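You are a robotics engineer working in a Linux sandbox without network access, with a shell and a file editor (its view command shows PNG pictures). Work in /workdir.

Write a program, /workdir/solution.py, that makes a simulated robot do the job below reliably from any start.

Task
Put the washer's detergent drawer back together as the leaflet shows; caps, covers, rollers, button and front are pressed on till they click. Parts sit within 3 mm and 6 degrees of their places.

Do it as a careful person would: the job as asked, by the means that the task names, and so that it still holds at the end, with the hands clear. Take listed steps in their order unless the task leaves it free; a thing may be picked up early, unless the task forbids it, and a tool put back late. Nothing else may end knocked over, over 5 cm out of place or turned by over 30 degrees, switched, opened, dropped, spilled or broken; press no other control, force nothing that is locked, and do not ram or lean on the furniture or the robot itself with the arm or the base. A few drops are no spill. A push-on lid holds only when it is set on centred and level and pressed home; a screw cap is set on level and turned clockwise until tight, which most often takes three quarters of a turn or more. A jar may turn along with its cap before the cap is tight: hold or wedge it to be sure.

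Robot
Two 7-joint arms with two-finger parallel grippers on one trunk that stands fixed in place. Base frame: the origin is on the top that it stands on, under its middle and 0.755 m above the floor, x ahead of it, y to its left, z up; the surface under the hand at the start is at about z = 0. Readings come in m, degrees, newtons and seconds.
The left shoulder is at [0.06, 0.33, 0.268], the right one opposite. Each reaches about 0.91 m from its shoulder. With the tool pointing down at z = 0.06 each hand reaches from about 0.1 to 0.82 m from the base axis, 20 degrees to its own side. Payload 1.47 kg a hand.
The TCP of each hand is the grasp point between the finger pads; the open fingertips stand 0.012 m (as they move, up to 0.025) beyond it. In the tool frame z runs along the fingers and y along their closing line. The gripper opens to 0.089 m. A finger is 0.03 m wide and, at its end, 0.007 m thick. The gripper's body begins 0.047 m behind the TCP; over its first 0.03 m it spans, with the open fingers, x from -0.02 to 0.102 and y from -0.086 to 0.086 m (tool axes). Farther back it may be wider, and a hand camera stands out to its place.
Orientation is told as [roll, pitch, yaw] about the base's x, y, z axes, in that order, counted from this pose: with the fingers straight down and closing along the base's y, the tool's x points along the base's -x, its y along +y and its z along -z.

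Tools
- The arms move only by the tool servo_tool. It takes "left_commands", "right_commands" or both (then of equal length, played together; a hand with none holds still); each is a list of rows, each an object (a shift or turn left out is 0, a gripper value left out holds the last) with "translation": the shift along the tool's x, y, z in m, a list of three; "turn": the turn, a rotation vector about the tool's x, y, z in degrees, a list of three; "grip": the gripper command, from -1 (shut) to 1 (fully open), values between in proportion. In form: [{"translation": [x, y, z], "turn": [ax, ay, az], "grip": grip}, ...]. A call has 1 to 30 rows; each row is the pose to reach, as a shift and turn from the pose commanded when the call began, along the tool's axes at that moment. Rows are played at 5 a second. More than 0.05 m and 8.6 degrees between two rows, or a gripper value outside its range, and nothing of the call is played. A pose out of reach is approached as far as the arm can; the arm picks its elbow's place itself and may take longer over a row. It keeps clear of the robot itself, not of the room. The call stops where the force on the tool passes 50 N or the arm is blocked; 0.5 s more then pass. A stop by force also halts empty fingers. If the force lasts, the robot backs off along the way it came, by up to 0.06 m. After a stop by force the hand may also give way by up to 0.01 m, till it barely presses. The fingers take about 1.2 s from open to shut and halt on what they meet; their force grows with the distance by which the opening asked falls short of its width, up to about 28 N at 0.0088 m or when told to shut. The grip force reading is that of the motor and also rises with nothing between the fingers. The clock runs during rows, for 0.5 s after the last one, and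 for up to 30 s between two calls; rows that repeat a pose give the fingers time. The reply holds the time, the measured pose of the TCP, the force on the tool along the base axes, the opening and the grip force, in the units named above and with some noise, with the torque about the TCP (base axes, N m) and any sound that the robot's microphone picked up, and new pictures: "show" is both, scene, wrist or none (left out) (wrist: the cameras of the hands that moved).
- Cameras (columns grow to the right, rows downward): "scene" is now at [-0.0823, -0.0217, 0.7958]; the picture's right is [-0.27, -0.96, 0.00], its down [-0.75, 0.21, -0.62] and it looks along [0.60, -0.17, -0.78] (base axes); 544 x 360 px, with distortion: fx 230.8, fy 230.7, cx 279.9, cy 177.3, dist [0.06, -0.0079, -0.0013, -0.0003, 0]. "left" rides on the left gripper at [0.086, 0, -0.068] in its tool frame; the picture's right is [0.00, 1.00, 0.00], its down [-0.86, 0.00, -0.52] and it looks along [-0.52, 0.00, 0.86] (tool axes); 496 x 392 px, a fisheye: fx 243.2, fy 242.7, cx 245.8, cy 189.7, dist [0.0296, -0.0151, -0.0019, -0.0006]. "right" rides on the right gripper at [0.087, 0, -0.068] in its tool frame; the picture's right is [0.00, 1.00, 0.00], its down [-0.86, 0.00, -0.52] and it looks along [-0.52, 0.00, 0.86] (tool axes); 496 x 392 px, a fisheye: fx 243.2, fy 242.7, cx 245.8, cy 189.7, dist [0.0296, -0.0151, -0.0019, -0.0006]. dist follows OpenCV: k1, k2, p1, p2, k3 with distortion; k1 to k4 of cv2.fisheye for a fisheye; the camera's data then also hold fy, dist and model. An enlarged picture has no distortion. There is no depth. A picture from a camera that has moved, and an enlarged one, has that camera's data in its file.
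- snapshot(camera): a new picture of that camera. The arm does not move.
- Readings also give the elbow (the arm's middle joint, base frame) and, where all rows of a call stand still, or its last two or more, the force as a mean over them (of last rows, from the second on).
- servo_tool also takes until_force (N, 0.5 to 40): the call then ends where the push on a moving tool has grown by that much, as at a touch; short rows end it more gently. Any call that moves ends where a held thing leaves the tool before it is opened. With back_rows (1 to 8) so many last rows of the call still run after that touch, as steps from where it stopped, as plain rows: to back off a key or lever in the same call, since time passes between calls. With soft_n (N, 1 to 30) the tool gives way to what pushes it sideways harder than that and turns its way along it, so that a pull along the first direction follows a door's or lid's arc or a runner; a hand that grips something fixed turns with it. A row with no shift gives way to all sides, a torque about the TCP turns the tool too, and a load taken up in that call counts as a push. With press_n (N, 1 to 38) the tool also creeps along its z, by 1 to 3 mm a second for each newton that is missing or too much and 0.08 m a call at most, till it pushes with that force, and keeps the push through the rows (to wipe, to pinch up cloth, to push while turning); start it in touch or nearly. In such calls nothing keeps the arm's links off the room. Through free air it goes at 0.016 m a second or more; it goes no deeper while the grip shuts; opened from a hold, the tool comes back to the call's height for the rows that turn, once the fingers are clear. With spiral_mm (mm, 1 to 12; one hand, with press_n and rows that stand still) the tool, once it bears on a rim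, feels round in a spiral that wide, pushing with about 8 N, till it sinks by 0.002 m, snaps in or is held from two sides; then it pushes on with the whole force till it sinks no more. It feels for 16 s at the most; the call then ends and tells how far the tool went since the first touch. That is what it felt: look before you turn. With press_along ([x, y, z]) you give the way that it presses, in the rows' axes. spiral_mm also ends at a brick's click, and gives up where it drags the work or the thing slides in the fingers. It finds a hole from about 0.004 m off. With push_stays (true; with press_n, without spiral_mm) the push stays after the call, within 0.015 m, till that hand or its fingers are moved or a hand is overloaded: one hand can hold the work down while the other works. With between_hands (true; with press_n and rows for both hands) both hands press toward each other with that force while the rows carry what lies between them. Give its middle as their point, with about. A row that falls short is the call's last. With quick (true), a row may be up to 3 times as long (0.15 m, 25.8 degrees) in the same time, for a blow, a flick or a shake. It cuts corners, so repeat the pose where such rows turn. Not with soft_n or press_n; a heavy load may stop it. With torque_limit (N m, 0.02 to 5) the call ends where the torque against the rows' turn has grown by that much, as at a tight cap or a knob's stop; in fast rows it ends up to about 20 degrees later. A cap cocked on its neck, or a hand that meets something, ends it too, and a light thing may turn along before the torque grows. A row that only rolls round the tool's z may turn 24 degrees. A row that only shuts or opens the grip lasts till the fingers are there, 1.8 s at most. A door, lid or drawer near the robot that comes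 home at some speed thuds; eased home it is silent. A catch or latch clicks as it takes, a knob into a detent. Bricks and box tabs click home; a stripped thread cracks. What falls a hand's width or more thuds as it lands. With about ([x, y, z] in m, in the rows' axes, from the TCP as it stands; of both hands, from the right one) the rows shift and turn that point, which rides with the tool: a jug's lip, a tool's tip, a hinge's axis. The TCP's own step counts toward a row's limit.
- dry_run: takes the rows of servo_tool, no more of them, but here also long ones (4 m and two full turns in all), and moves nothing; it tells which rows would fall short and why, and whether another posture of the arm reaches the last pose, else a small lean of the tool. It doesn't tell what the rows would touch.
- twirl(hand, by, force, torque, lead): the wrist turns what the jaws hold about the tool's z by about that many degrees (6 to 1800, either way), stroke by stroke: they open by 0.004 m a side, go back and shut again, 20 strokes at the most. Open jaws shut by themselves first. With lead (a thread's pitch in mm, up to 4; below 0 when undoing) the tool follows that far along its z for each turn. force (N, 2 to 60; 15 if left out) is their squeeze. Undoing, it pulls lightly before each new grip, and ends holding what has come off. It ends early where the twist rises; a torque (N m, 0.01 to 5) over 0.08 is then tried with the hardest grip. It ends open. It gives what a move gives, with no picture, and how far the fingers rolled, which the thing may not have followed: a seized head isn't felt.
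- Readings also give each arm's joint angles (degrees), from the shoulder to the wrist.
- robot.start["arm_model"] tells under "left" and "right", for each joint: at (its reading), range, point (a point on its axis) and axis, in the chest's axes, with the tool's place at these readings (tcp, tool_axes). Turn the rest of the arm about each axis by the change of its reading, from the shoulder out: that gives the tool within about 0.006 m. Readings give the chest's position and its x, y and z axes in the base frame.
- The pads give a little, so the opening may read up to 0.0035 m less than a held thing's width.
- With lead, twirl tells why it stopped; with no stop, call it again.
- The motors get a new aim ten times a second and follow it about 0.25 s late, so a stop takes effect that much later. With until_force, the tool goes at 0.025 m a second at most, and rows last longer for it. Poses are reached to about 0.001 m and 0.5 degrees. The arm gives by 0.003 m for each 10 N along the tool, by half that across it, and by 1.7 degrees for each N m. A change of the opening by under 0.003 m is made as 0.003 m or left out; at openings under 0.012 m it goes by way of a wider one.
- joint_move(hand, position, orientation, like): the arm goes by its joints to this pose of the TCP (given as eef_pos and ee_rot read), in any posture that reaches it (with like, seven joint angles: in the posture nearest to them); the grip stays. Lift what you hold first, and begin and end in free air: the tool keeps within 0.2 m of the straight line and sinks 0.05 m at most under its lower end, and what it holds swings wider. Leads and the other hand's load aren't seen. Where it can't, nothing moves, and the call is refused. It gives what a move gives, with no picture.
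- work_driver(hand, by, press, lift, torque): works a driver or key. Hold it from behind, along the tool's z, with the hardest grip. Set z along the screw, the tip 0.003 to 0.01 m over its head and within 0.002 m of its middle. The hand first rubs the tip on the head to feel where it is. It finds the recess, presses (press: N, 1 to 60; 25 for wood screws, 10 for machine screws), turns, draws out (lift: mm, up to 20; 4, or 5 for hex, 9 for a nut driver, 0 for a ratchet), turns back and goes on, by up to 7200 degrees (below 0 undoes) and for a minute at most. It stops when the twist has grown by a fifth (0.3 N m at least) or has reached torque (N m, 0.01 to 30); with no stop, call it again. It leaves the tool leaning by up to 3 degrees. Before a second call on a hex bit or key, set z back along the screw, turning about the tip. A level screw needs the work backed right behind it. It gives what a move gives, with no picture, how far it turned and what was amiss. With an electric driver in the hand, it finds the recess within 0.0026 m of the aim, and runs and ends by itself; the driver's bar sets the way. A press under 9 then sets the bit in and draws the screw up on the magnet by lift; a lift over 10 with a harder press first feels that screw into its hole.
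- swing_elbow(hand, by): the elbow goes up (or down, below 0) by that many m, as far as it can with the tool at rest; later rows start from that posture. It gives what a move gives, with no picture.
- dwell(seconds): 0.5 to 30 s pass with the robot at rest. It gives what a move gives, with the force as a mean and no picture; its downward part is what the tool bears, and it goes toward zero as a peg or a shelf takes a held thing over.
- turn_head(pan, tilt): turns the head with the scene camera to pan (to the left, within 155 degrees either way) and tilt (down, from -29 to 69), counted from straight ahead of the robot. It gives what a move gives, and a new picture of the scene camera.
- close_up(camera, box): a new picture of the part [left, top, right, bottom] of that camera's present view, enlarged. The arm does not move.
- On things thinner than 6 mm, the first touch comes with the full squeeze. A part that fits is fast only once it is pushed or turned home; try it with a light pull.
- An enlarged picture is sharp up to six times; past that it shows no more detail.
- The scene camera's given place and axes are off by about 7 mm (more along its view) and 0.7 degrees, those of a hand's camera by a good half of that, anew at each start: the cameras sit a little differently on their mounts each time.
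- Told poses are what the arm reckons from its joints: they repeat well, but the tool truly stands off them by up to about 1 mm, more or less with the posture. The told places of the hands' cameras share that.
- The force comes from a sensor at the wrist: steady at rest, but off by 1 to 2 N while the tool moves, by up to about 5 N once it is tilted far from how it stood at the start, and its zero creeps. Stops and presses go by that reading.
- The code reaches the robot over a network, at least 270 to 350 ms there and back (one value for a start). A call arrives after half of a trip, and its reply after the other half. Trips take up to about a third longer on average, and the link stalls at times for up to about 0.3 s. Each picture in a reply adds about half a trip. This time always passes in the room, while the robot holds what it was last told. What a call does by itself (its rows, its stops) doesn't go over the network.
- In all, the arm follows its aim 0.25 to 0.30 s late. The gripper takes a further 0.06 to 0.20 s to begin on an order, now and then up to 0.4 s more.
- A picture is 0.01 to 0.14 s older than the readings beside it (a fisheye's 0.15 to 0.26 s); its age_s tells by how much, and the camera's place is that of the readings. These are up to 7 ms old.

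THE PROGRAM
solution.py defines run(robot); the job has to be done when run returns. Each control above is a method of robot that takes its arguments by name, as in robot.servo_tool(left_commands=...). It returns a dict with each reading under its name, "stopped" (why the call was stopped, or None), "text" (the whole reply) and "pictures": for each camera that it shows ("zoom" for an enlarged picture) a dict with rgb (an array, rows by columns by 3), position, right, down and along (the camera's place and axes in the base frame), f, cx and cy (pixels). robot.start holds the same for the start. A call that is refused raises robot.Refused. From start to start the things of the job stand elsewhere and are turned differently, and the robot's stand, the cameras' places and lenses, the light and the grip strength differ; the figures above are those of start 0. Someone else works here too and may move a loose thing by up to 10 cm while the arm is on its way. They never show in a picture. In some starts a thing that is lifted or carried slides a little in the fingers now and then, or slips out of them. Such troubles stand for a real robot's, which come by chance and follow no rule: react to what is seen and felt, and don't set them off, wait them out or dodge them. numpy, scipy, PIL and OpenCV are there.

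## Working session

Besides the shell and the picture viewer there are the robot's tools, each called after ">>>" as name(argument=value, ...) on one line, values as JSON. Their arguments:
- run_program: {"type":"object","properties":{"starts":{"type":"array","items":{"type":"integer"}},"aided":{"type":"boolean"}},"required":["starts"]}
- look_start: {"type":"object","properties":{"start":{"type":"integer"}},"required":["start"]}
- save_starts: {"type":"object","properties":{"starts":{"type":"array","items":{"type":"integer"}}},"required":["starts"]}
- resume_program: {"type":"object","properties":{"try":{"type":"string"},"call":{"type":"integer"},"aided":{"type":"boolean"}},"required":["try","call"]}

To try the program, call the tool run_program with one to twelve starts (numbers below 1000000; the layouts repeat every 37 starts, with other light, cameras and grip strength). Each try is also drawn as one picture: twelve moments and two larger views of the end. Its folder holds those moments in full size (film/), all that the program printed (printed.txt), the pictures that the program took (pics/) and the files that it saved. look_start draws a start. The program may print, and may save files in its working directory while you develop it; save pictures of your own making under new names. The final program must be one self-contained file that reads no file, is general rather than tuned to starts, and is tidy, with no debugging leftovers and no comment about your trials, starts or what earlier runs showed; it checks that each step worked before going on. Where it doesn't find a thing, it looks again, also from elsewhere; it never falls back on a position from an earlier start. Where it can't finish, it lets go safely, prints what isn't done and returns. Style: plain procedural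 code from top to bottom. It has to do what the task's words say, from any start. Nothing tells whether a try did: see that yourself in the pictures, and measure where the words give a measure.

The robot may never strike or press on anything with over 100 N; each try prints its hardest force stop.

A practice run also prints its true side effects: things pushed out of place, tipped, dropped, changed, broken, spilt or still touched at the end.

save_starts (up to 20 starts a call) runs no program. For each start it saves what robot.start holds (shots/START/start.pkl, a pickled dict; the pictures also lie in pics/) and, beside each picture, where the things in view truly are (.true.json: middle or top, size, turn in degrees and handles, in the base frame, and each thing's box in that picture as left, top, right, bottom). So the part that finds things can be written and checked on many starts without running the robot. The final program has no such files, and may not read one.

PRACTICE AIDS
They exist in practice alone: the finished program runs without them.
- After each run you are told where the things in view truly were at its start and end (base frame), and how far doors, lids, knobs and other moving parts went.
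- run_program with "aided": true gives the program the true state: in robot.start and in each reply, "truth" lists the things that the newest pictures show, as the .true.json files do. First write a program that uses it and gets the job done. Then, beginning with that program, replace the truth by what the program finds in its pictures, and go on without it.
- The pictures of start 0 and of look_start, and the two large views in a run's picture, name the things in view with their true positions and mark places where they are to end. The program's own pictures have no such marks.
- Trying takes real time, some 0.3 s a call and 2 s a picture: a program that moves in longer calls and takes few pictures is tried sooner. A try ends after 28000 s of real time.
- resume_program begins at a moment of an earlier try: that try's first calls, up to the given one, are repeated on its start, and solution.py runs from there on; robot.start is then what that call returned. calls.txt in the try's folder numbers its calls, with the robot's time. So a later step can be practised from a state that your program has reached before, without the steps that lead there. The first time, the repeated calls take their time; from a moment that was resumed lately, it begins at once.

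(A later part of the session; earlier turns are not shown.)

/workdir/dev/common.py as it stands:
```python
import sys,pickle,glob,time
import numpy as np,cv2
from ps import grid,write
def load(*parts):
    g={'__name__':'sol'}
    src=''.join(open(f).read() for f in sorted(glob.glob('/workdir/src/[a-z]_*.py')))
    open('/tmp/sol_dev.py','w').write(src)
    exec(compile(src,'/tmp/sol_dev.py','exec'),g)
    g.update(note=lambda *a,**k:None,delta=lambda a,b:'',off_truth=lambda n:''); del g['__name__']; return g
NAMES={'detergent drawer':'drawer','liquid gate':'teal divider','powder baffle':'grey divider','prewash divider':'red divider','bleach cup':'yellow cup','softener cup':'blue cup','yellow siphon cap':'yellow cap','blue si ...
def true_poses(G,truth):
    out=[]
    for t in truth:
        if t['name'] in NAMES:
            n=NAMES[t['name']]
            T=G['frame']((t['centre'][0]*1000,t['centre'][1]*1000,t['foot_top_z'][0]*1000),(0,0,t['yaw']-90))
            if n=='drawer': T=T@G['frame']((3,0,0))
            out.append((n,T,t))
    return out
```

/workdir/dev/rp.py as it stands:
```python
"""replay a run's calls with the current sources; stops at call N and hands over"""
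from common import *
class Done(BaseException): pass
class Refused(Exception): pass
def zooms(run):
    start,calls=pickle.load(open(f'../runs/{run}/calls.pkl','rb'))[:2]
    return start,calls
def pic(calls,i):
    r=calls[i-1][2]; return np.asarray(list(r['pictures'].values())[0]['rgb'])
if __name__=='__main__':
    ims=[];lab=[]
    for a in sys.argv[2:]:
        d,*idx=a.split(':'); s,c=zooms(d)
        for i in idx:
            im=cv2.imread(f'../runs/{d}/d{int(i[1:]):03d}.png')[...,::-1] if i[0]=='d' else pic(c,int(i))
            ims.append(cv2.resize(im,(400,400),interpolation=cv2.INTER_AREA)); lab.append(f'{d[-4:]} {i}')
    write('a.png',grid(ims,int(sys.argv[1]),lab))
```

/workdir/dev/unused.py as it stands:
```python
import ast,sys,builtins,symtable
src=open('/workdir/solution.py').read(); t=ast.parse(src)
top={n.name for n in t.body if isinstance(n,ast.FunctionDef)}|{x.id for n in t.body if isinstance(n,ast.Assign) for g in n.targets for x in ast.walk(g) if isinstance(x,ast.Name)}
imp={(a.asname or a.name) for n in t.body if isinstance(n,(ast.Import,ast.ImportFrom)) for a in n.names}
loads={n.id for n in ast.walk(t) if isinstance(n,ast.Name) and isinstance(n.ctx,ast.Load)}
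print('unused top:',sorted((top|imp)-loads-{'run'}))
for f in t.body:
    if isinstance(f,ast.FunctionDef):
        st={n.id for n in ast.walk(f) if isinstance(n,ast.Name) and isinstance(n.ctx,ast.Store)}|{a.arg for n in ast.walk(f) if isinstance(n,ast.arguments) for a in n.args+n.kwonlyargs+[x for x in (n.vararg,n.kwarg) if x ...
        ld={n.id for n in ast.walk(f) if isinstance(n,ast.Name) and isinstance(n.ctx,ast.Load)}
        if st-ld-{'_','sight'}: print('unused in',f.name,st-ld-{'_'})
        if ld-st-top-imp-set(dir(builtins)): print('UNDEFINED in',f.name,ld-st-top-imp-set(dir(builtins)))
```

>>> run_program(starts=[3006,3017,4019,4023,4024,4026,4028,4003])

```text
start 3006: the program ran to its end; ended at 925 s after 473 calls; force stops 0; side effects: none; picture: runs/038_start3006/film.png
truly, at the start (base frame, m): detergent drawer middle [0.513, -0.169, 0.024], turned 78.0 degrees; liquid gate middle [0.515, -0.538, 0.035], turned 85.0 degrees; powder baffle middle [0.521, -0.458, 0.035], turned 85.0 degrees; prewash divider middle [0.527, -0.383, 0.035], turned 85.0 degrees; bleach cup middle [0.475, 0.06, 0.031], turned 90.0 degrees; softener cup middle [0.475, 0.133, 0.031], turned 90.0 degrees; yellow siphon cap middle [0.493, 0.207, 0.036], turned 90.0 degrees; yellow cup cover middle [0.578, 0.064, 0.018], turned 90.0 degrees; guide roller middle [0.586, -0.47, 0.012], turned 85.0 degrees; blue siphon cap middle [0.437, 0.207, 0.036], turned 90.0 degrees; blue cup cover middle [0.578, 0.137, 0.018], turned 90.0 degrees; guide roller middle [0.591, -0.407, 0.012], turned 85.0 degrees; release button middle [0.57, 0.215, 0.019], turned 90.0 degrees; drawer front panel middle [0.453, -0.458, 0.04], turned 85.0 degrees; green drying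 tray middle [0.51, 0.145, 0.006], turned 90.0 degrees; detergent drawer leaflet middle [0.257, -0.143, 0.133], turned 89.0 degrees
truly, at the end (base frame, m): detergent drawer middle [0.518, -0.171, 0.024], turned 78.0 degrees; liquid gate middle [0.54, -0.176, 0.034], turned 78.0 degrees; powder baffle middle [0.452, -0.158, 0.034], turned 78.0 degrees; prewash divider middle [0.456, -0.212, 0.034], turned 78.0 degrees; bleach cup middle [0.554, -0.233, 0.03], turned 78.0 degrees; softener cup middle [0.577, -0.129, 0.03], turned 78.0 degrees; yellow siphon cap middle [0.527, -0.227, 0.043], turned 62.0 degrees; yellow cup cover middle [0.576, -0.238, 0.062], turned 78.0 degrees; guide roller middle [0.395, -0.206, 0.031], turned 88.0 degrees; blue siphon cap middle [0.55, -0.124, 0.043], turned 90.0 degrees; blue cup cover middle [0.599, -0.134, 0.062], turned 78.0 degrees; guide roller middle [0.419, -0.091, 0.031], turned 91.0 degrees; release button middle [0.468, -0.107, 0.048], turned 106.0 degrees; drawer front panel middle [0.63, -0.195, 0.04], turned 78.0 degrees; detergent drawer leaflet middle [0.257, -0.143, 0.133], turned 89.0 degrees; green drying tray middle [0.521, -0.463, 0.009], turned 85.0 degrees
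blue cap: stopped in row 8 (right hand): the held thing left the tool; the commanded pose is now the measured one
blue cover: stopped in row 7 (right hand): the held thing left the tool; the commanded pose is now the measured one
right roller: stopped in row 9 (right hand): the held thing left the tool; the commanded pose is now the measured one
The drawer is back together.

start 3017: the program ran to its end; ended at 758 s after 418 calls; force stops 0; side effects: none; picture: runs/038_start3017/film.png
truly, at the start (base frame, m): detergent drawer middle [0.514, -0.179, 0.024], turned 83.0 degrees; liquid gate middle [0.511, -0.522, 0.035], turned 76.0 degrees; powder baffle middle [0.53, -0.445, 0.035], turned 76.0 degrees; prewash divider middle [0.548, -0.372, 0.035], turned 76.0 degrees; bleach cup middle [0.475, 0.06, 0.031], turned 90.0 degrees; softener cup middle [0.475, 0.133, 0.031], turned 90.0 degrees; yellow siphon cap middle [0.493, 0.207, 0.036], turned 90.0 degrees; yellow cup cover middle [0.578, 0.064, 0.018], turned 90.0 degrees; guide roller middle [0.591, -0.467, 0.012], turned 76.0 degrees; blue siphon cap middle [0.437, 0.207, 0.036], turned 90.0 degrees; blue cup cover middle [0.578, 0.137, 0.018], turned 90.0 degrees; guide roller middle [0.607, -0.405, 0.012], turned 76.0 degrees; release button middle [0.57, 0.215, 0.019], turned 90.0 degrees; drawer front panel middle [0.463, -0.433, 0.04], turned 76.0 degrees; detergent drawer leaflet middle [0.26, -0.15, 0.133], turned 90.0 degrees; green drying tray middle [0.529, -0.449, 0.009], turned 76.0 degrees
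truly, at the end (base frame, m): detergent drawer middle [0.519, -0.179, 0.024], turned 83.0 degrees; liquid gate middle [0.542, -0.182, 0.034], turned 83.0 degrees; powder baffle middle [0.453, -0.171, 0.034], turned 82.0 degrees; prewash divider middle [0.461, -0.225, 0.034], turned 83.0 degrees; bleach cup middle [0.561, -0.239, 0.03], turned 83.0 degrees; softener cup middle [0.574, -0.133, 0.03], turned 83.0 degrees; yellow siphon cap middle [0.533, -0.235, 0.043], turned 80.0 degrees; yellow cup cover middle [0.583, -0.241, 0.062], turned 83.0 degrees; guide roller middle [0.415, -0.106, 0.031], turned 78.0 degrees; blue siphon cap middle [0.546, -0.129, 0.043], turned 67.0 degrees; blue cup cover middle [0.596, -0.135, 0.062], turned 83.0 degrees; guide roller middle [0.4, -0.223, 0.031], turned 80.0 degrees; release button middle [0.465, -0.119, 0.048], turned 109.0 degrees; drawer front panel middle [0.634, -0.194, 0.04], turned 83.0 degrees; detergent drawer leaflet middle [0.26, -0.15, 0.133], turned 90.0 degrees; green drying tray middle [0.528, -0.449, 0.009], turned 76.0 degrees
The drawer is back together.

start 4019: the program ran to its end; ended at 815 s after 433 calls; force stops 0; side effects: none; picture: runs/038_start4019/film.png
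truly, at the start (base frame, m): detergent drawer middle [0.526, -0.252, 0.024], turned 87.0 degrees; liquid gate middle [0.493, -0.648, 0.035], turned 91.0 degrees; powder baffle middle [0.492, -0.568, 0.035], turned 91.0 degrees; prewash divider middle [0.491, -0.493, 0.035], turned 91.0 degrees; bleach cup middle [0.475, -0.04, 0.031], turned 90.0 degrees; softener cup middle [0.475, 0.033, 0.031], turned 90.0 degrees; yellow siphon cap middle [0.493, 0.107, 0.036], turned 90.0 degrees; yellow cup cover middle [0.578, -0.036, 0.018], turned 90.0 degrees; guide roller middle [0.557, -0.574, 0.012], turned 91.0 degrees; blue siphon cap middle [0.437, 0.107, 0.036], turned 90.0 degrees; blue cup cover middle [0.578, 0.037, 0.018], turned 90.0 degrees; guide roller middle [0.557, -0.51, 0.012], turned 91.0 degrees; release button middle [0.57, 0.115, 0.019], turned 90.0 degrees; drawer front panel middle [0.424, -0.574, 0.04], turned 91.0 degrees; detergent drawer leaflet middle [0.26, -0.25, 0.133], turned 90.0 degrees; green drying tray middle [0.51, 0.045, 0.006], turned 90.0 degrees
truly, at the end (base frame, m): detergent drawer middle [0.533, -0.252, 0.024], turned 87.0 degrees; liquid gate middle [0.556, -0.253, 0.034], turned 87.0 degrees; powder baffle middle [0.465, -0.248, 0.034], turned 87.0 degrees; prewash divider middle [0.478, -0.301, 0.034], turned 87.0 degrees; bleach cup middle [0.578, -0.307, 0.03], turned 87.0 degrees; softener cup middle [0.584, -0.202, 0.03], turned 87.0 degrees; yellow siphon cap middle [0.55, -0.305, 0.043], turned 53.0 degrees; yellow cup cover middle [0.6, -0.308, 0.062], turned 87.0 degrees; guide roller middle [0.416, -0.304, 0.031], turned 110.0 degrees; blue siphon cap middle [0.556, -0.201, 0.043], turned 71.0 degrees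; blue cup cover middle [0.606, -0.203, 0.062], turned 87.0 degrees; guide roller middle [0.423, -0.186, 0.031], turned 103.0 degrees; release button middle [0.474, -0.195, 0.048], turned 90.0 degrees; drawer front panel middle [0.647, -0.258, 0.04], turned 87.0 degrees; detergent drawer leaflet middle [0.26, -0.25, 0.133], turned 90.0 degrees; green drying tray middle [0.51, 0.045, 0.006], turned 90.0 degrees
right roller: stopped in row 4 (right hand): the held thing left the tool; the commanded pose is now the measured one
The drawer is back together.

start 4023: the program ran to its end; ended at 796 s after 430 calls; force stops 0; side effects: none; picture: runs/038_start4023/film.png
truly, at the start (base frame, m): detergent drawer middle [0.534, -0.13, 0.024], turned 89.0 degrees; liquid gate middle [0.532, -0.534, 0.035], turned 101.0 degrees; powder baffle middle [0.517, -0.455, 0.035], turned 101.0 degrees; prewash divider middle [0.503, -0.382, 0.035], turned 101.0 degrees; bleach cup middle [0.475, 0.06, 0.031], turned 90.0 degrees; softener cup middle [0.475, 0.133, 0.031], turned 90.0 degrees; yellow siphon cap middle [0.493, 0.207, 0.036], turned 90.0 degrees; yellow cup cover middle [0.578, 0.064, 0.018], turned 90.0 degrees; guide roller middle [0.582, -0.45, 0.012], turned 101.0 degrees; blue siphon cap middle [0.437, 0.207, 0.036], turned 90.0 degrees; blue cup cover middle [0.578, 0.137, 0.018], turned 90.0 degrees; guide roller middle [0.57, -0.387, 0.012], turned 101.0 degrees; release button middle [0.57, 0.215, 0.019], turned 90.0 degrees; drawer front panel middle [0.451, -0.473, 0.04], turned 101.0 degrees; detergent drawer leaflet middle [0.26, -0.15, 0.133], turned 90.0 degrees; green drying tray middle [0.51, 0.145, 0.006], turned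 90.0 degrees
truly, at the end (base frame, m): detergent drawer middle [0.541, -0.129, 0.024], turned 88.0 degrees; liquid gate middle [0.564, -0.131, 0.034], turned 88.0 degrees; powder baffle middle [0.474, -0.128, 0.034], turned 89.0 degrees; prewash divider middle [0.488, -0.181, 0.034], turned 89.0 degrees; bleach cup middle [0.588, -0.183, 0.03], turned 88.0 degrees; softener cup middle [0.591, -0.078, 0.03], turned 88.0 degrees; yellow siphon cap middle [0.56, -0.183, 0.043], turned 73.0 degrees; yellow cup cover middle [0.61, -0.184, 0.062], turned 88.0 degrees; guide roller middle [0.426, -0.185, 0.031], turned 108.0 degrees; blue siphon cap middle [0.563, -0.077, 0.043], turned 74.0 degrees; blue cup cover middle [0.613, -0.079, 0.062], turned 88.0 degrees; guide roller middle [0.429, -0.067, 0.031], turned 92.0 degrees; release button middle [0.48, -0.074, 0.048], turned 120.0 degrees; drawer front panel middle [0.656, -0.132, 0.04], turned 88.0 degrees; detergent drawer leaflet middle [0.26, -0.15, 0.133], turned 90.0 degrees; green drying tray middle [0.51, 0.145, 0.006], turned 90.0 degrees
The drawer is back together.

start 4024: the program ran to its end; ended at 996 s after 468 calls; force stops 0; side effects: none; picture: runs/038_start4024/film.png
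truly, at the start (base frame, m): detergent drawer middle [0.535, -0.277, 0.024], turned 87.0 degrees; liquid gate middle [0.505, -0.622, 0.035], turned 94.0 degrees; powder baffle middle [0.5, -0.542, 0.035], turned 94.0 degrees; prewash divider middle [0.495, -0.467, 0.035], turned 94.0 degrees; bleach cup middle [0.475, -0.031, 0.031], turned 89.0 degrees; softener cup middle [0.477, 0.042, 0.031], turned 89.0 degrees; yellow siphon cap middle [0.497, 0.115, 0.036], turned 89.0 degrees; yellow cup cover middle [0.578, -0.03, 0.018], turned 89.0 degrees; guide roller middle [0.565, -0.545, 0.012], turned 94.0 degrees; blue siphon cap middle [0.441, 0.117, 0.036], turned 89.0 degrees; blue cup cover middle [0.58, 0.043, 0.018], turned 89.0 degrees; guide roller middle [0.561, -0.481, 0.012], turned 94.0 degrees; release button middle [0.574, 0.121, 0.019], turned 89.0 degrees; drawer front panel middle [0.432, -0.551, 0.04], turned 94.0 degrees; detergent drawer leaflet middle [0.26, -0.25, 0.133], turned 90.0 degrees; green drying tray middle [0.512, 0.053, 0.006], turned 89.0 degrees
truly, at the end (base frame, m): detergent drawer middle [0.539, -0.277, 0.024], turned 87.0 degrees; liquid gate middle [0.562, -0.278, 0.034], turned 87.0 degrees; powder baffle middle [0.472, -0.273, 0.034], turned 87.0 degrees; prewash divider middle [0.484, -0.326, 0.034], turned 87.0 degrees; bleach cup middle [0.585, -0.332, 0.03], turned 87.0 degrees; softener cup middle [0.591, -0.227, 0.03], turned 87.0 degrees; yellow siphon cap middle [0.557, -0.33, 0.043], turned 60.0 degrees; yellow cup cover middle [0.607, -0.333, 0.062], turned 87.0 degrees; guide roller middle [0.423, -0.329, 0.031], turned 105.0 degrees; blue siphon cap middle [0.563, -0.225, 0.043], turned 46.0 degrees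; blue cup cover middle [0.613, -0.228, 0.062], turned 87.0 degrees; guide roller middle [0.429, -0.211, 0.031], turned 110.0 degrees; release button middle [0.48, -0.22, 0.048], turned 84.0 degrees; drawer front panel middle [0.654, -0.283, 0.04], turned 87.0 degrees; detergent drawer leaflet middle [0.26, -0.25, 0.133], turned 90.0 degrees; green drying tray middle [0.5, -0.547, 0.009], turned 94.0 degrees
teal divider: the fingers haven't got it properly
The drawer is back together.

start 4026: the program ran to its end; ended at 735 s after 409 calls; force stops 0; side effects: none; picture: runs/038_start4026/film.png
truly, at the start (base frame, m): detergent drawer middle [0.524, -0.228, 0.024], turned 66.0 degrees; liquid gate middle [0.528, -0.594, 0.035], turned 92.0 degrees; powder baffle middle [0.524, -0.514, 0.035], turned 92.0 degrees; prewash divider middle [0.521, -0.439, 0.035], turned 92.0 degrees; bleach cup middle [0.475, 0.01, 0.031], turned 90.0 degrees; softener cup middle [0.475, 0.083, 0.031], turned 90.0 degrees; yellow siphon cap middle [0.493, 0.157, 0.036], turned 90.0 degrees; yellow cup cover middle [0.578, 0.014, 0.018], turned 90.0 degrees; guide roller middle [0.59, -0.519, 0.012], turned 92.0 degrees; blue siphon cap middle [0.437, 0.157, 0.036], turned 90.0 degrees; blue cup cover middle [0.578, 0.087, 0.018], turned 90.0 degrees; guide roller middle [0.587, -0.455, 0.012], turned 92.0 degrees; release button middle [0.57, 0.165, 0.019], turned 90.0 degrees; drawer front panel middle [0.457, -0.522, 0.04], turned 92.0 degrees; detergent drawer leaflet middle [0.26, -0.2, 0.133], turned 90.0 degrees; green drying tray middle [0.525, -0.519, 0.009], turned 92.0 degrees
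truly, at the end (base frame, m): detergent drawer middle [0.527, -0.228, 0.024], turned 66.0 degrees; liquid gate middle [0.548, -0.237, 0.034], turned 66.0 degrees; powder baffle middle [0.466, -0.2, 0.034], turned 66.0 degrees; prewash divider middle [0.458, -0.255, 0.034], turned 66.0 degrees; bleach cup middle [0.55, -0.296, 0.03], turned 66.0 degrees; softener cup middle [0.593, -0.199, 0.03], turned 66.0 degrees; yellow siphon cap middle [0.524, -0.285, 0.043], turned 49.0 degrees; yellow cup cover middle [0.57, -0.305, 0.062], turned 66.0 degrees; guide roller middle [0.4, -0.236, 0.031], turned 83.0 degrees; blue siphon cap middle [0.567, -0.188, 0.043], turned 60.0 degrees; blue cup cover middle [0.613, -0.208, 0.062], turned 66.0 degrees; guide roller middle [0.448, -0.128, 0.031], turned 87.0 degrees; release button middle [0.492, -0.154, 0.048], turned 99.0 degrees; drawer front panel middle [0.632, -0.275, 0.04], turned 66.0 degrees; detergent drawer leaflet middle [0.26, -0.2, 0.133], turned 90.0 degrees; green drying tray middle [0.524, -0.519, 0.009], turned 92.0 degrees
The drawer is back together.

start 4028: the program ran to its end; ended at 752 s after 409 calls; force stops 0; side effects: none; picture: runs/038_start4028/film.png
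truly, at the start (base frame, m): detergent drawer middle [0.517, -0.232, 0.024], turned 76.0 degrees; liquid gate middle [0.521, -0.584, 0.035], turned 86.0 degrees; powder baffle middle [0.527, -0.504, 0.035], turned 86.0 degrees; prewash divider middle [0.532, -0.429, 0.035], turned 86.0 degrees; bleach cup middle [0.475, 0.01, 0.031], turned 90.0 degrees; softener cup middle [0.475, 0.083, 0.031], turned 90.0 degrees; yellow siphon cap middle [0.493, 0.157, 0.036], turned 90.0 degrees; yellow cup cover middle [0.578, 0.014, 0.018], turned 90.0 degrees; guide roller middle [0.591, -0.516, 0.012], turned 86.0 degrees; blue siphon cap middle [0.437, 0.157, 0.036], turned 90.0 degrees; blue cup cover middle [0.578, 0.087, 0.018], turned 90.0 degrees; guide roller middle [0.596, -0.452, 0.012], turned 86.0 degrees; release button middle [0.57, 0.165, 0.019], turned 90.0 degrees; drawer front panel middle [0.458, -0.504, 0.04], turned 86.0 degrees; detergent drawer leaflet middle [0.259, -0.2, 0.133], turned 90.0 degrees; green drying tray middle [0.51, 0.095, 0.006], turned 90.0 degrees
truly, at the end (base frame, m): detergent drawer middle [0.52, -0.235, 0.024], turned 76.0 degrees; liquid gate middle [0.543, -0.24, 0.034], turned 77.0 degrees; powder baffle middle [0.455, -0.219, 0.034], turned 76.0 degrees; prewash divider middle [0.458, -0.274, 0.034], turned 76.0 degrees; bleach cup middle [0.555, -0.297, 0.03], turned 76.0 degrees; softener cup middle [0.58, -0.194, 0.03], turned 76.0 degrees; yellow siphon cap middle [0.528, -0.291, 0.043], turned 58.0 degrees; yellow cup cover middle [0.576, -0.302, 0.062], turned 76.0 degrees; guide roller middle [0.397, -0.265, 0.031], turned 91.0 degrees; blue siphon cap middle [0.553, -0.187, 0.043], turned 62.0 degrees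; blue cup cover middle [0.601, -0.199, 0.062], turned 77.0 degrees; guide roller middle [0.424, -0.151, 0.031], turned 89.0 degrees; release button middle [0.472, -0.169, 0.048], turned 110.0 degrees; drawer front panel middle [0.632, -0.262, 0.04], turned 76.0 degrees; detergent drawer leaflet middle [0.259, -0.2, 0.133], turned 90.0 degrees; green drying tray middle [0.526, -0.509, 0.009], turned 86.0 degrees
The drawer is back together.

start 4003: the program ran to its end; ended at 1052 s after 501 calls; force stops 0; side effects: none; picture: runs/038_start4003/film.png
truly, at the start (base frame, m): detergent drawer middle [0.586, -0.28, 0.024], turned 79.0 degrees; liquid gate middle [0.58, -0.636, 0.035], turned 93.0 degrees; powder baffle middle [0.576, -0.556, 0.035], turned 93.0 degrees; prewash divider middle [0.575, -0.485, 0.037], turned 92.0 degrees; bleach cup middle [0.53, -0.039, 0.031], turned 90.0 degrees; softener cup middle [0.525, 0.033, 0.031], turned 90.0 degrees; yellow siphon cap middle [0.543, 0.107, 0.036], turned 90.0 degrees; yellow cup cover middle [0.628, -0.036, 0.018], turned 90.0 degrees; guide roller middle [0.641, -0.56, 0.012], turned 93.0 degrees; blue siphon cap middle [0.487, 0.107, 0.036], turned 90.0 degrees; blue cup cover middle [0.628, 0.037, 0.018], turned 90.0 degrees; guide roller middle [0.638, -0.496, 0.012], turned 93.0 degrees; release button middle [0.62, 0.115, 0.019], turned 90.0 degrees; drawer front panel middle [0.508, -0.564, 0.04], turned 93.0 degrees; green drying tray middle [0.56, 0.045, 0.006], turned 90.0 degrees; detergent drawer leaflet middle [0.643, -0.239, 0.097], turned 104.0 degrees
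truly, at the end (base frame, m): detergent drawer middle [0.59, -0.279, 0.024], turned 79.0 degrees; liquid gate middle [0.613, -0.283, 0.034], turned 79.0 degrees; powder baffle middle [0.525, -0.266, 0.034], turned 79.0 degrees; prewash divider middle [0.529, -0.321, 0.034], turned 79.0 degrees; bleach cup middle [0.628, -0.341, 0.03], turned 79.0 degrees; softener cup middle [0.648, -0.237, 0.03], turned 79.0 degrees; yellow siphon cap middle [0.601, -0.335, 0.043], turned 63.0 degrees; yellow cup cover middle [0.65, -0.345, 0.062], turned 78.0 degrees; guide roller middle [0.491, -0.199, 0.031], turned 97.0 degrees; blue siphon cap middle [0.621, -0.232, 0.043], turned 66.0 degrees; blue cup cover middle [0.67, -0.241, 0.062], turned 79.0 degrees; guide roller middle [0.468, -0.315, 0.031], turned 92.0 degrees; release button middle [0.54, -0.215, 0.048], turned 103.0 degrees; drawer front panel middle [0.703, -0.301, 0.04], turned 79.0 degrees; green drying tray middle [0.576, -0.561, 0.009], turned 92.0 degrees
blue cover: stopped in row 9 (right hand): the held thing left the tool; the commanded pose is now the measured one
blue cover: it has slipped out of the fingers
blue cover: stopped in row 1 (right hand): the held thing left the tool; the commanded pose is now the measured one
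The drawer is back together.
```

```bash
cd /workdir; for d in runs/038_*; do echo $d $(grep -c " after " $d/log.txt) $(grep -c SWUNG $d/log.txt) $(grep "front after" $d/log.txt | cut -d' ' -f5-12 | tr '\n' '|'); done; awk '/blue cover/||/MISHAP/||/STOP/' runs/038_start4003/log.txt | grep -v -E "recognised|press" | cut -c1-170 | sed -n '2,32p'; grep -B4 -A3 "MISHAP" runs/038_start4024/log.txt | cut -c1-170
```

```text
runs/038_start3006 26 0 0.92 [0.8 0.1 -3.4 0.5 0.3 -0.3] 2|0.8 [0.5 0.5 -1.1 0.5 -0.1 -0.0] 3|
runs/038_start3017 26 0 0.91 [-0.2 -0.4 -1.2 0.4 0.4 -0.2] 2|0.9 [0.6 0.0 -1.4 0.2 -0.1 -0.1] 3|
runs/038_start4003 26 0 0.87 [0.9 0.2 -2.3 0.3 -0.2 -0.1] 2|0.84 [0.2 0.1 -1.0 -0.1 0.2 0.0] 3|
runs/038_start4019 26 0 0.82 [0.6 -0.1 -1.5 0.0 -0.0 -0.1] 2|0.82 [-0.2 -0.0 -1.0 -0.1 0.5 -0.1] 3|
runs/038_start4023 26 1 0.85 [-0.5 -0.8 -0.4 -0.1 0.1 -0.4] 2|0.9 [0.6 0.2 -0.9 -0.1 -0.2 0.0] 3|
runs/038_start4024 26 1 0.85 [0.4 -0.4 -0.8 -0.0 -0.3 -0.3] 2|0.77 [0.7 -0.0 -0.7 -0.2 -0.4 -0.1] 3|
runs/038_start4026 26 0 0.91 [-0.1 -0.4 -2.1 0.1 0.5 -0.4] 2|0.61 [0.1 0.1 -0.6 0.2 0.1 -0.1] 3|
runs/038_start4028 26 0 0.89 [-0.5 -0.5 -0.4 0.2 0.4 -0.3] 2|0.75 [0.3 0.0 -0.4 0.1 -0.2 -0.2] 3|
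253 548 blue cover plan True 0
257 555 blue cover seen 0.75 [0.7 -0.5 -0.8 0.4 -0.7 0.2] ? [627.  37.  40.  -0.   1.   0. 180.] 4 <d27>
260 562 blue cover down False False [-0.4 -0.1 -0.3 -0.0 0.1 0.1]
261 564 blue cover gripped 4.0 [-0.5  0.1 -0.4]
262 STOP stopped in row 9 (right hand): the held thing left the tool; the commanded pose is now the measured one
262 567 MISHAP blue cover stopped in row 9 (right hand): the held thing left the tool; the commanded pose is now the measured one [627.  37. 126.]
273 587 blue cover inspected [627.  37.  20.] 0.69 ? <d28>
273 587 blue cover plan True 0
277 623 blue cover seen 0.72 [-0.6 -0.1 -0.4 -0.0 0.4 -0.0] ? [627.  37.  41.  -0.   0.   0. 180.] 4 <d29>
280 630 blue cover down False False [-0.1 0.6 -0.3 0.1 0.1 0.2]
281 632 blue cover gripped 4.0 [-0.4 -0.2 -0.3]
282 635 MISHAP blue cover it has slipped out of the fingers [626.  37. 125.]
284 STOP stopped in row 1 (right hand): the held thing left the tool; the commanded pose is now the measured one
284 637 MISHAP blue cover stopped in row 1 (right hand): the held thing left the tool; the commanded pose is now the measured one [626.  37. 127.]
295 658 blue cover inspected [626.  37.  20.] 0.66 ? <d30>
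295 658 blue cover plan True 0
299 693 blue cover seen 0.72 [-0.4 -0.1 -0.5 0.0 0.5 -0.1] ? [627.  34.  40.   0.   1.  -0. 177.] 4 <d31>
302 700 blue cover down False False [-0.0 -0.1 0.4 0.1 -0.1 -0.1]
303 702 blue cover gripped 4.0 [-0.5  0.  -0.4]
310 710 blue cover in hand [0.64, 0.65] [0.5 1.0 -0.5 -0.1 -1.3 -0.2] <d32>
312 716 blue cover enter [0. 0. 0.] [0.8 -0.6 -4.4 -0.2 0.1 0.1] [-0.4  0.4 -0.2]
314 720 blue cover level [-0.2 -0.0 -3.8 -0.1 -0.2 0.2] [-0.4  0.3 -0.4]
315 721 blue cover in 0 [0.5 0.0 -3.1 -0.1 0.2 -0.1] [-0.4 -0.1  0.7]
320 732 blue cover touch True 1.8
330 746 blue cover after 0.58 [0.2 1.8 2.8 -0.0 -0.5 -0.4] 2 ? <d33>
498 1044 blue cover after 0.76 [-0.1 0.0 0.3 -0.0 -0.2 -0.2] 3 ? <d56>
75 160 teal divider plan True 0
79 167 teal divider seen 0.41 [4.0 -0.4 -0.0 -0.4 -1.0 2.1] ? [467. 180.  71.   1.  -0.   0. 181.] 3 <d11>
82 174 teal divider down False False [0.1 -0.1 0.2 0.0 -0.3 0.3]
83 176 teal divider gripped 0.0 [ 0.2  0.  -0.1]
85 179 MISHAP teal divider the fingers haven't got it properly [468. 180.  91.]
89 185 drawer 0.87 [-0.1 0.4 0.1 -0.1 -0.1 0.0]
94 195 SWUNG [ 87. -56. -43.] [ 7. -4.  0.] [-0.9 -0.2 -0.6 0.2 0.1 -0.0]
97 202 blue cap recognised 0.89 [0.89]
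```

```bash
cd /workdir; grep -E "divider|tray|swept" runs/038_start4024/log.txt | grep -v -E " (enter|in|down|gripped|plan|in hand) " | cut -c1-150 | head -24; grep -h -E "^[0-9]+ [0-9]+ teal divider [0-9.]+ " runs/03[3-8]_*/log.txt | awk '{print $5}' | sort | tr '\n' ' '; cd dev; python3 rp.py 4 038_start4024:d4:d5:d11:d12
```

```text
24 44 tray 0 0.65 [ 500. -548.   -4.] -176
28 54 tray 1 0.61 [513.  53.  -6.] 179
28 54 teal divider 0.73 ?
28 54 grey divider 0.76 ?
28 54 red divider 0.65 ?
33 94 red divider seen 0.93 [-0.3 0.4 -0.6 0.5 -0.0 0.5] ? [ 496. -466.   70.   -0.    0.    0.   93.] 3 <d5>
52 124 red divider after 0.85 [0.7 0.3 -0.4 -0.3 0.1 179.7] 2 ? <d7>
56 129 grey divider seen 0.78 [0.0 0.0 0.6 -0.1 -0.2 0.1] ? [ 501. -541.   71.    0.    0.   -0.   94.] 3 <d8>
75 160 grey divider after 0.84 [0.6 0.2 -0.5 -0.5 0.5 180.0] 2 ? <d10>
79 167 teal divider seen 0.41 [4.0 -0.4 -0.0 -0.4 -1.0 2.1] ? [467. 180.  71.   1.  -0.   0. 181.] 3 <d11>
85 179 MISHAP teal divider the fingers haven't got it properly [468. 180.  91.]
97 202 teal divider recognised 0.26 [0.26, 0.24, 0.22, 0.22, 0.16]
97 202 teal divider inspected [467. 180.  20.] 0.26 ? <d12>
101 240 teal divider swept [467. 180.  20.] 0.32 [489.  84.  36.]
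108 277 teal divider recognised 0.41 [0.41, 0.41, 0.4, 0.4, 0.38]
108 277 teal divider inspected [489.  84.  20.] 0.41 ? <d13>
108 277 teal divider swept [467. 180.  20.] 0.22 [425. 107.  34.]
108 277 teal divider swept [467. 180.  20.] 0.11 [422. 147.  34.]
108 277 teal divider swept [467. 180.  20.] 0.1 [417.  81.  34.]
112 316 teal divider swept [530.  90.  20.] 0.26 [619. -22.  33.]
112 316 teal divider swept [530.  90.  20.] 0.2 [496.  78.  33.]
112 316 teal divider swept [530.  90.  20.] 0.14 [511.  79.  34.]
116 347 teal divider swept [ 530. -200.   20.] 0.27 [610. -26.  38.]
116 347 teal divider swept [ 530. -200.   20.] 0.09 [621. -19.  34.]
0.58 0.63 0.65 0.66 0.68 0.68 0.7 0.71 0.71 0.71 0.72 0.72 0.73 0.73 0.73 0.74 0.75 0.75 0.76 0.76 0.78 0.79 0.8 0.81 0.84 0.84 0.84 0.86 
```

View /workdir/dev/a.png

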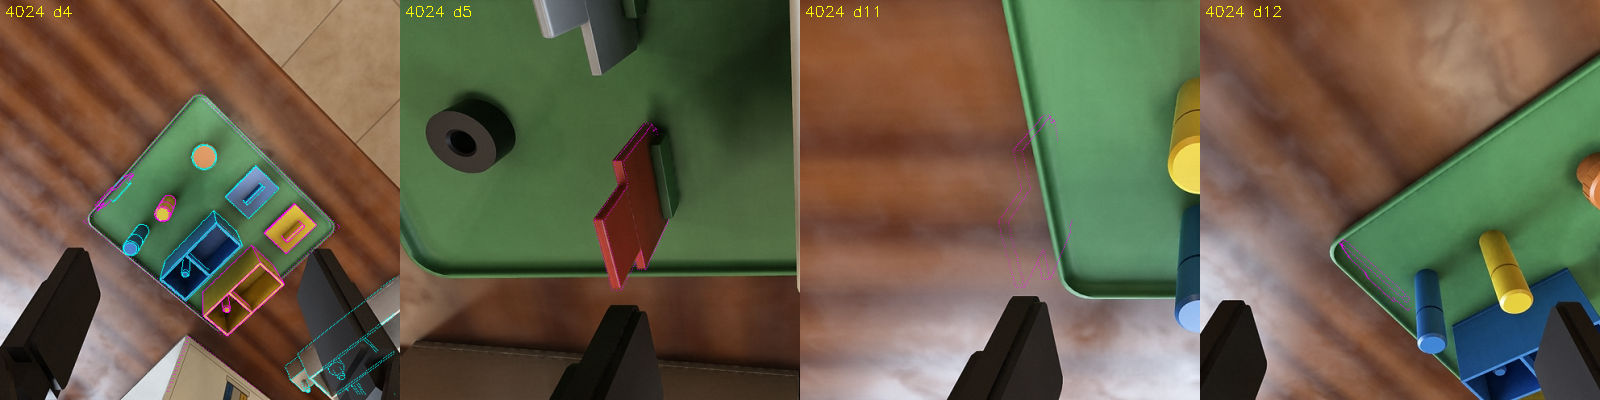

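```bash
cd /workdir; ls; ls src dev; wc -l src/*.py; cat dev/final.sh dev/build.sh; ls runs | tail -20
```

```text
__pycache__
dev
pics
runs
shots
solution.py
src
start0
dev:
__pycache__
a.png
b.png
build.sh
calls.py
cases.pkl
colstat.py
common.py
drawer_par.pkl
drawer_par2.pkl
ds.py
dump.py
dump2.py
f2.py
f3.py
f4.py
f5.py
f6.py
final.sh
fit_drawer.py
fits.py
grab.py
lib0.py
mk_cases.py
pfit.py
ps.py
recs
rect.py
replay.py
replay2.py
rp.py
scenes.png
sheet.py
solution_036.py
st.py
stats.py
sv.py
t3.py
t4.py
t5.py
t6.py
t7.py
t8.py
t_cases.py
t_det.py
t_det2.py
t_drag.py
t_dv.py
t_el.py
t_elbow.py
t_fr.py
t_fr2.py
t_fr3.py
t_grey.py
t_leaf.py
t_plan.py
t_prop.py
t_prop2.py
t_rec.py
t_rec2.py
t_rec3.py
t_rec4.py
t_rest.py
t_rt.py
t_thru.py
t_thru2.py
t_tumble.py
t_x.py
tri.py
unused.py
verify.py
x_chaos.py
x_drop.py
x_dry.py
x_flat.py
x_log.py
x_only.py
x_resume.py
x_stop.py
x_survey.py

src:
a_shapes.py
b_arms.py
c_vision.py
d_things.py
e_finding.py
f_plans.py
g_handling.py
h_leaflet.py
z_run.py
  212 src/a_shapes.py
  216 src/b_arms.py
  290 src/c_vision.py
  228 src/d_things.py
  291 src/e_finding.py
  221 src/f_plans.py
  278 src/g_handling.py
  113 src/h_leaflet.py
   44 src/z_run.py
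 1893 total
#!/bin/sh
cd /workdir; cat src/[a-z]_*.py | grep -v '^ *note(' > solution.py; python3 -m py_compile solution.py && python3 dev/unused.py && echo BUILD OK; grep -n 'note(\|off_truth\|delta(' solution.py; wc -l solution.py
#!/bin/sh
cd /workdir; cat src/[a-z]_*.py dev/x_log.py $1 > solution.py; python3 -m py_compile solution.py
037_start2997
037_start3001
037_start3006
037_start3010
037_start3012
037_start3014
037_start3017
037_start3021
037_start3023
037_start3030
037_start3031
037_start3033
038_start3006
038_start3017
038_start4003
038_start4019
038_start4023
038_start4024
038_start4026
038_start4028
```

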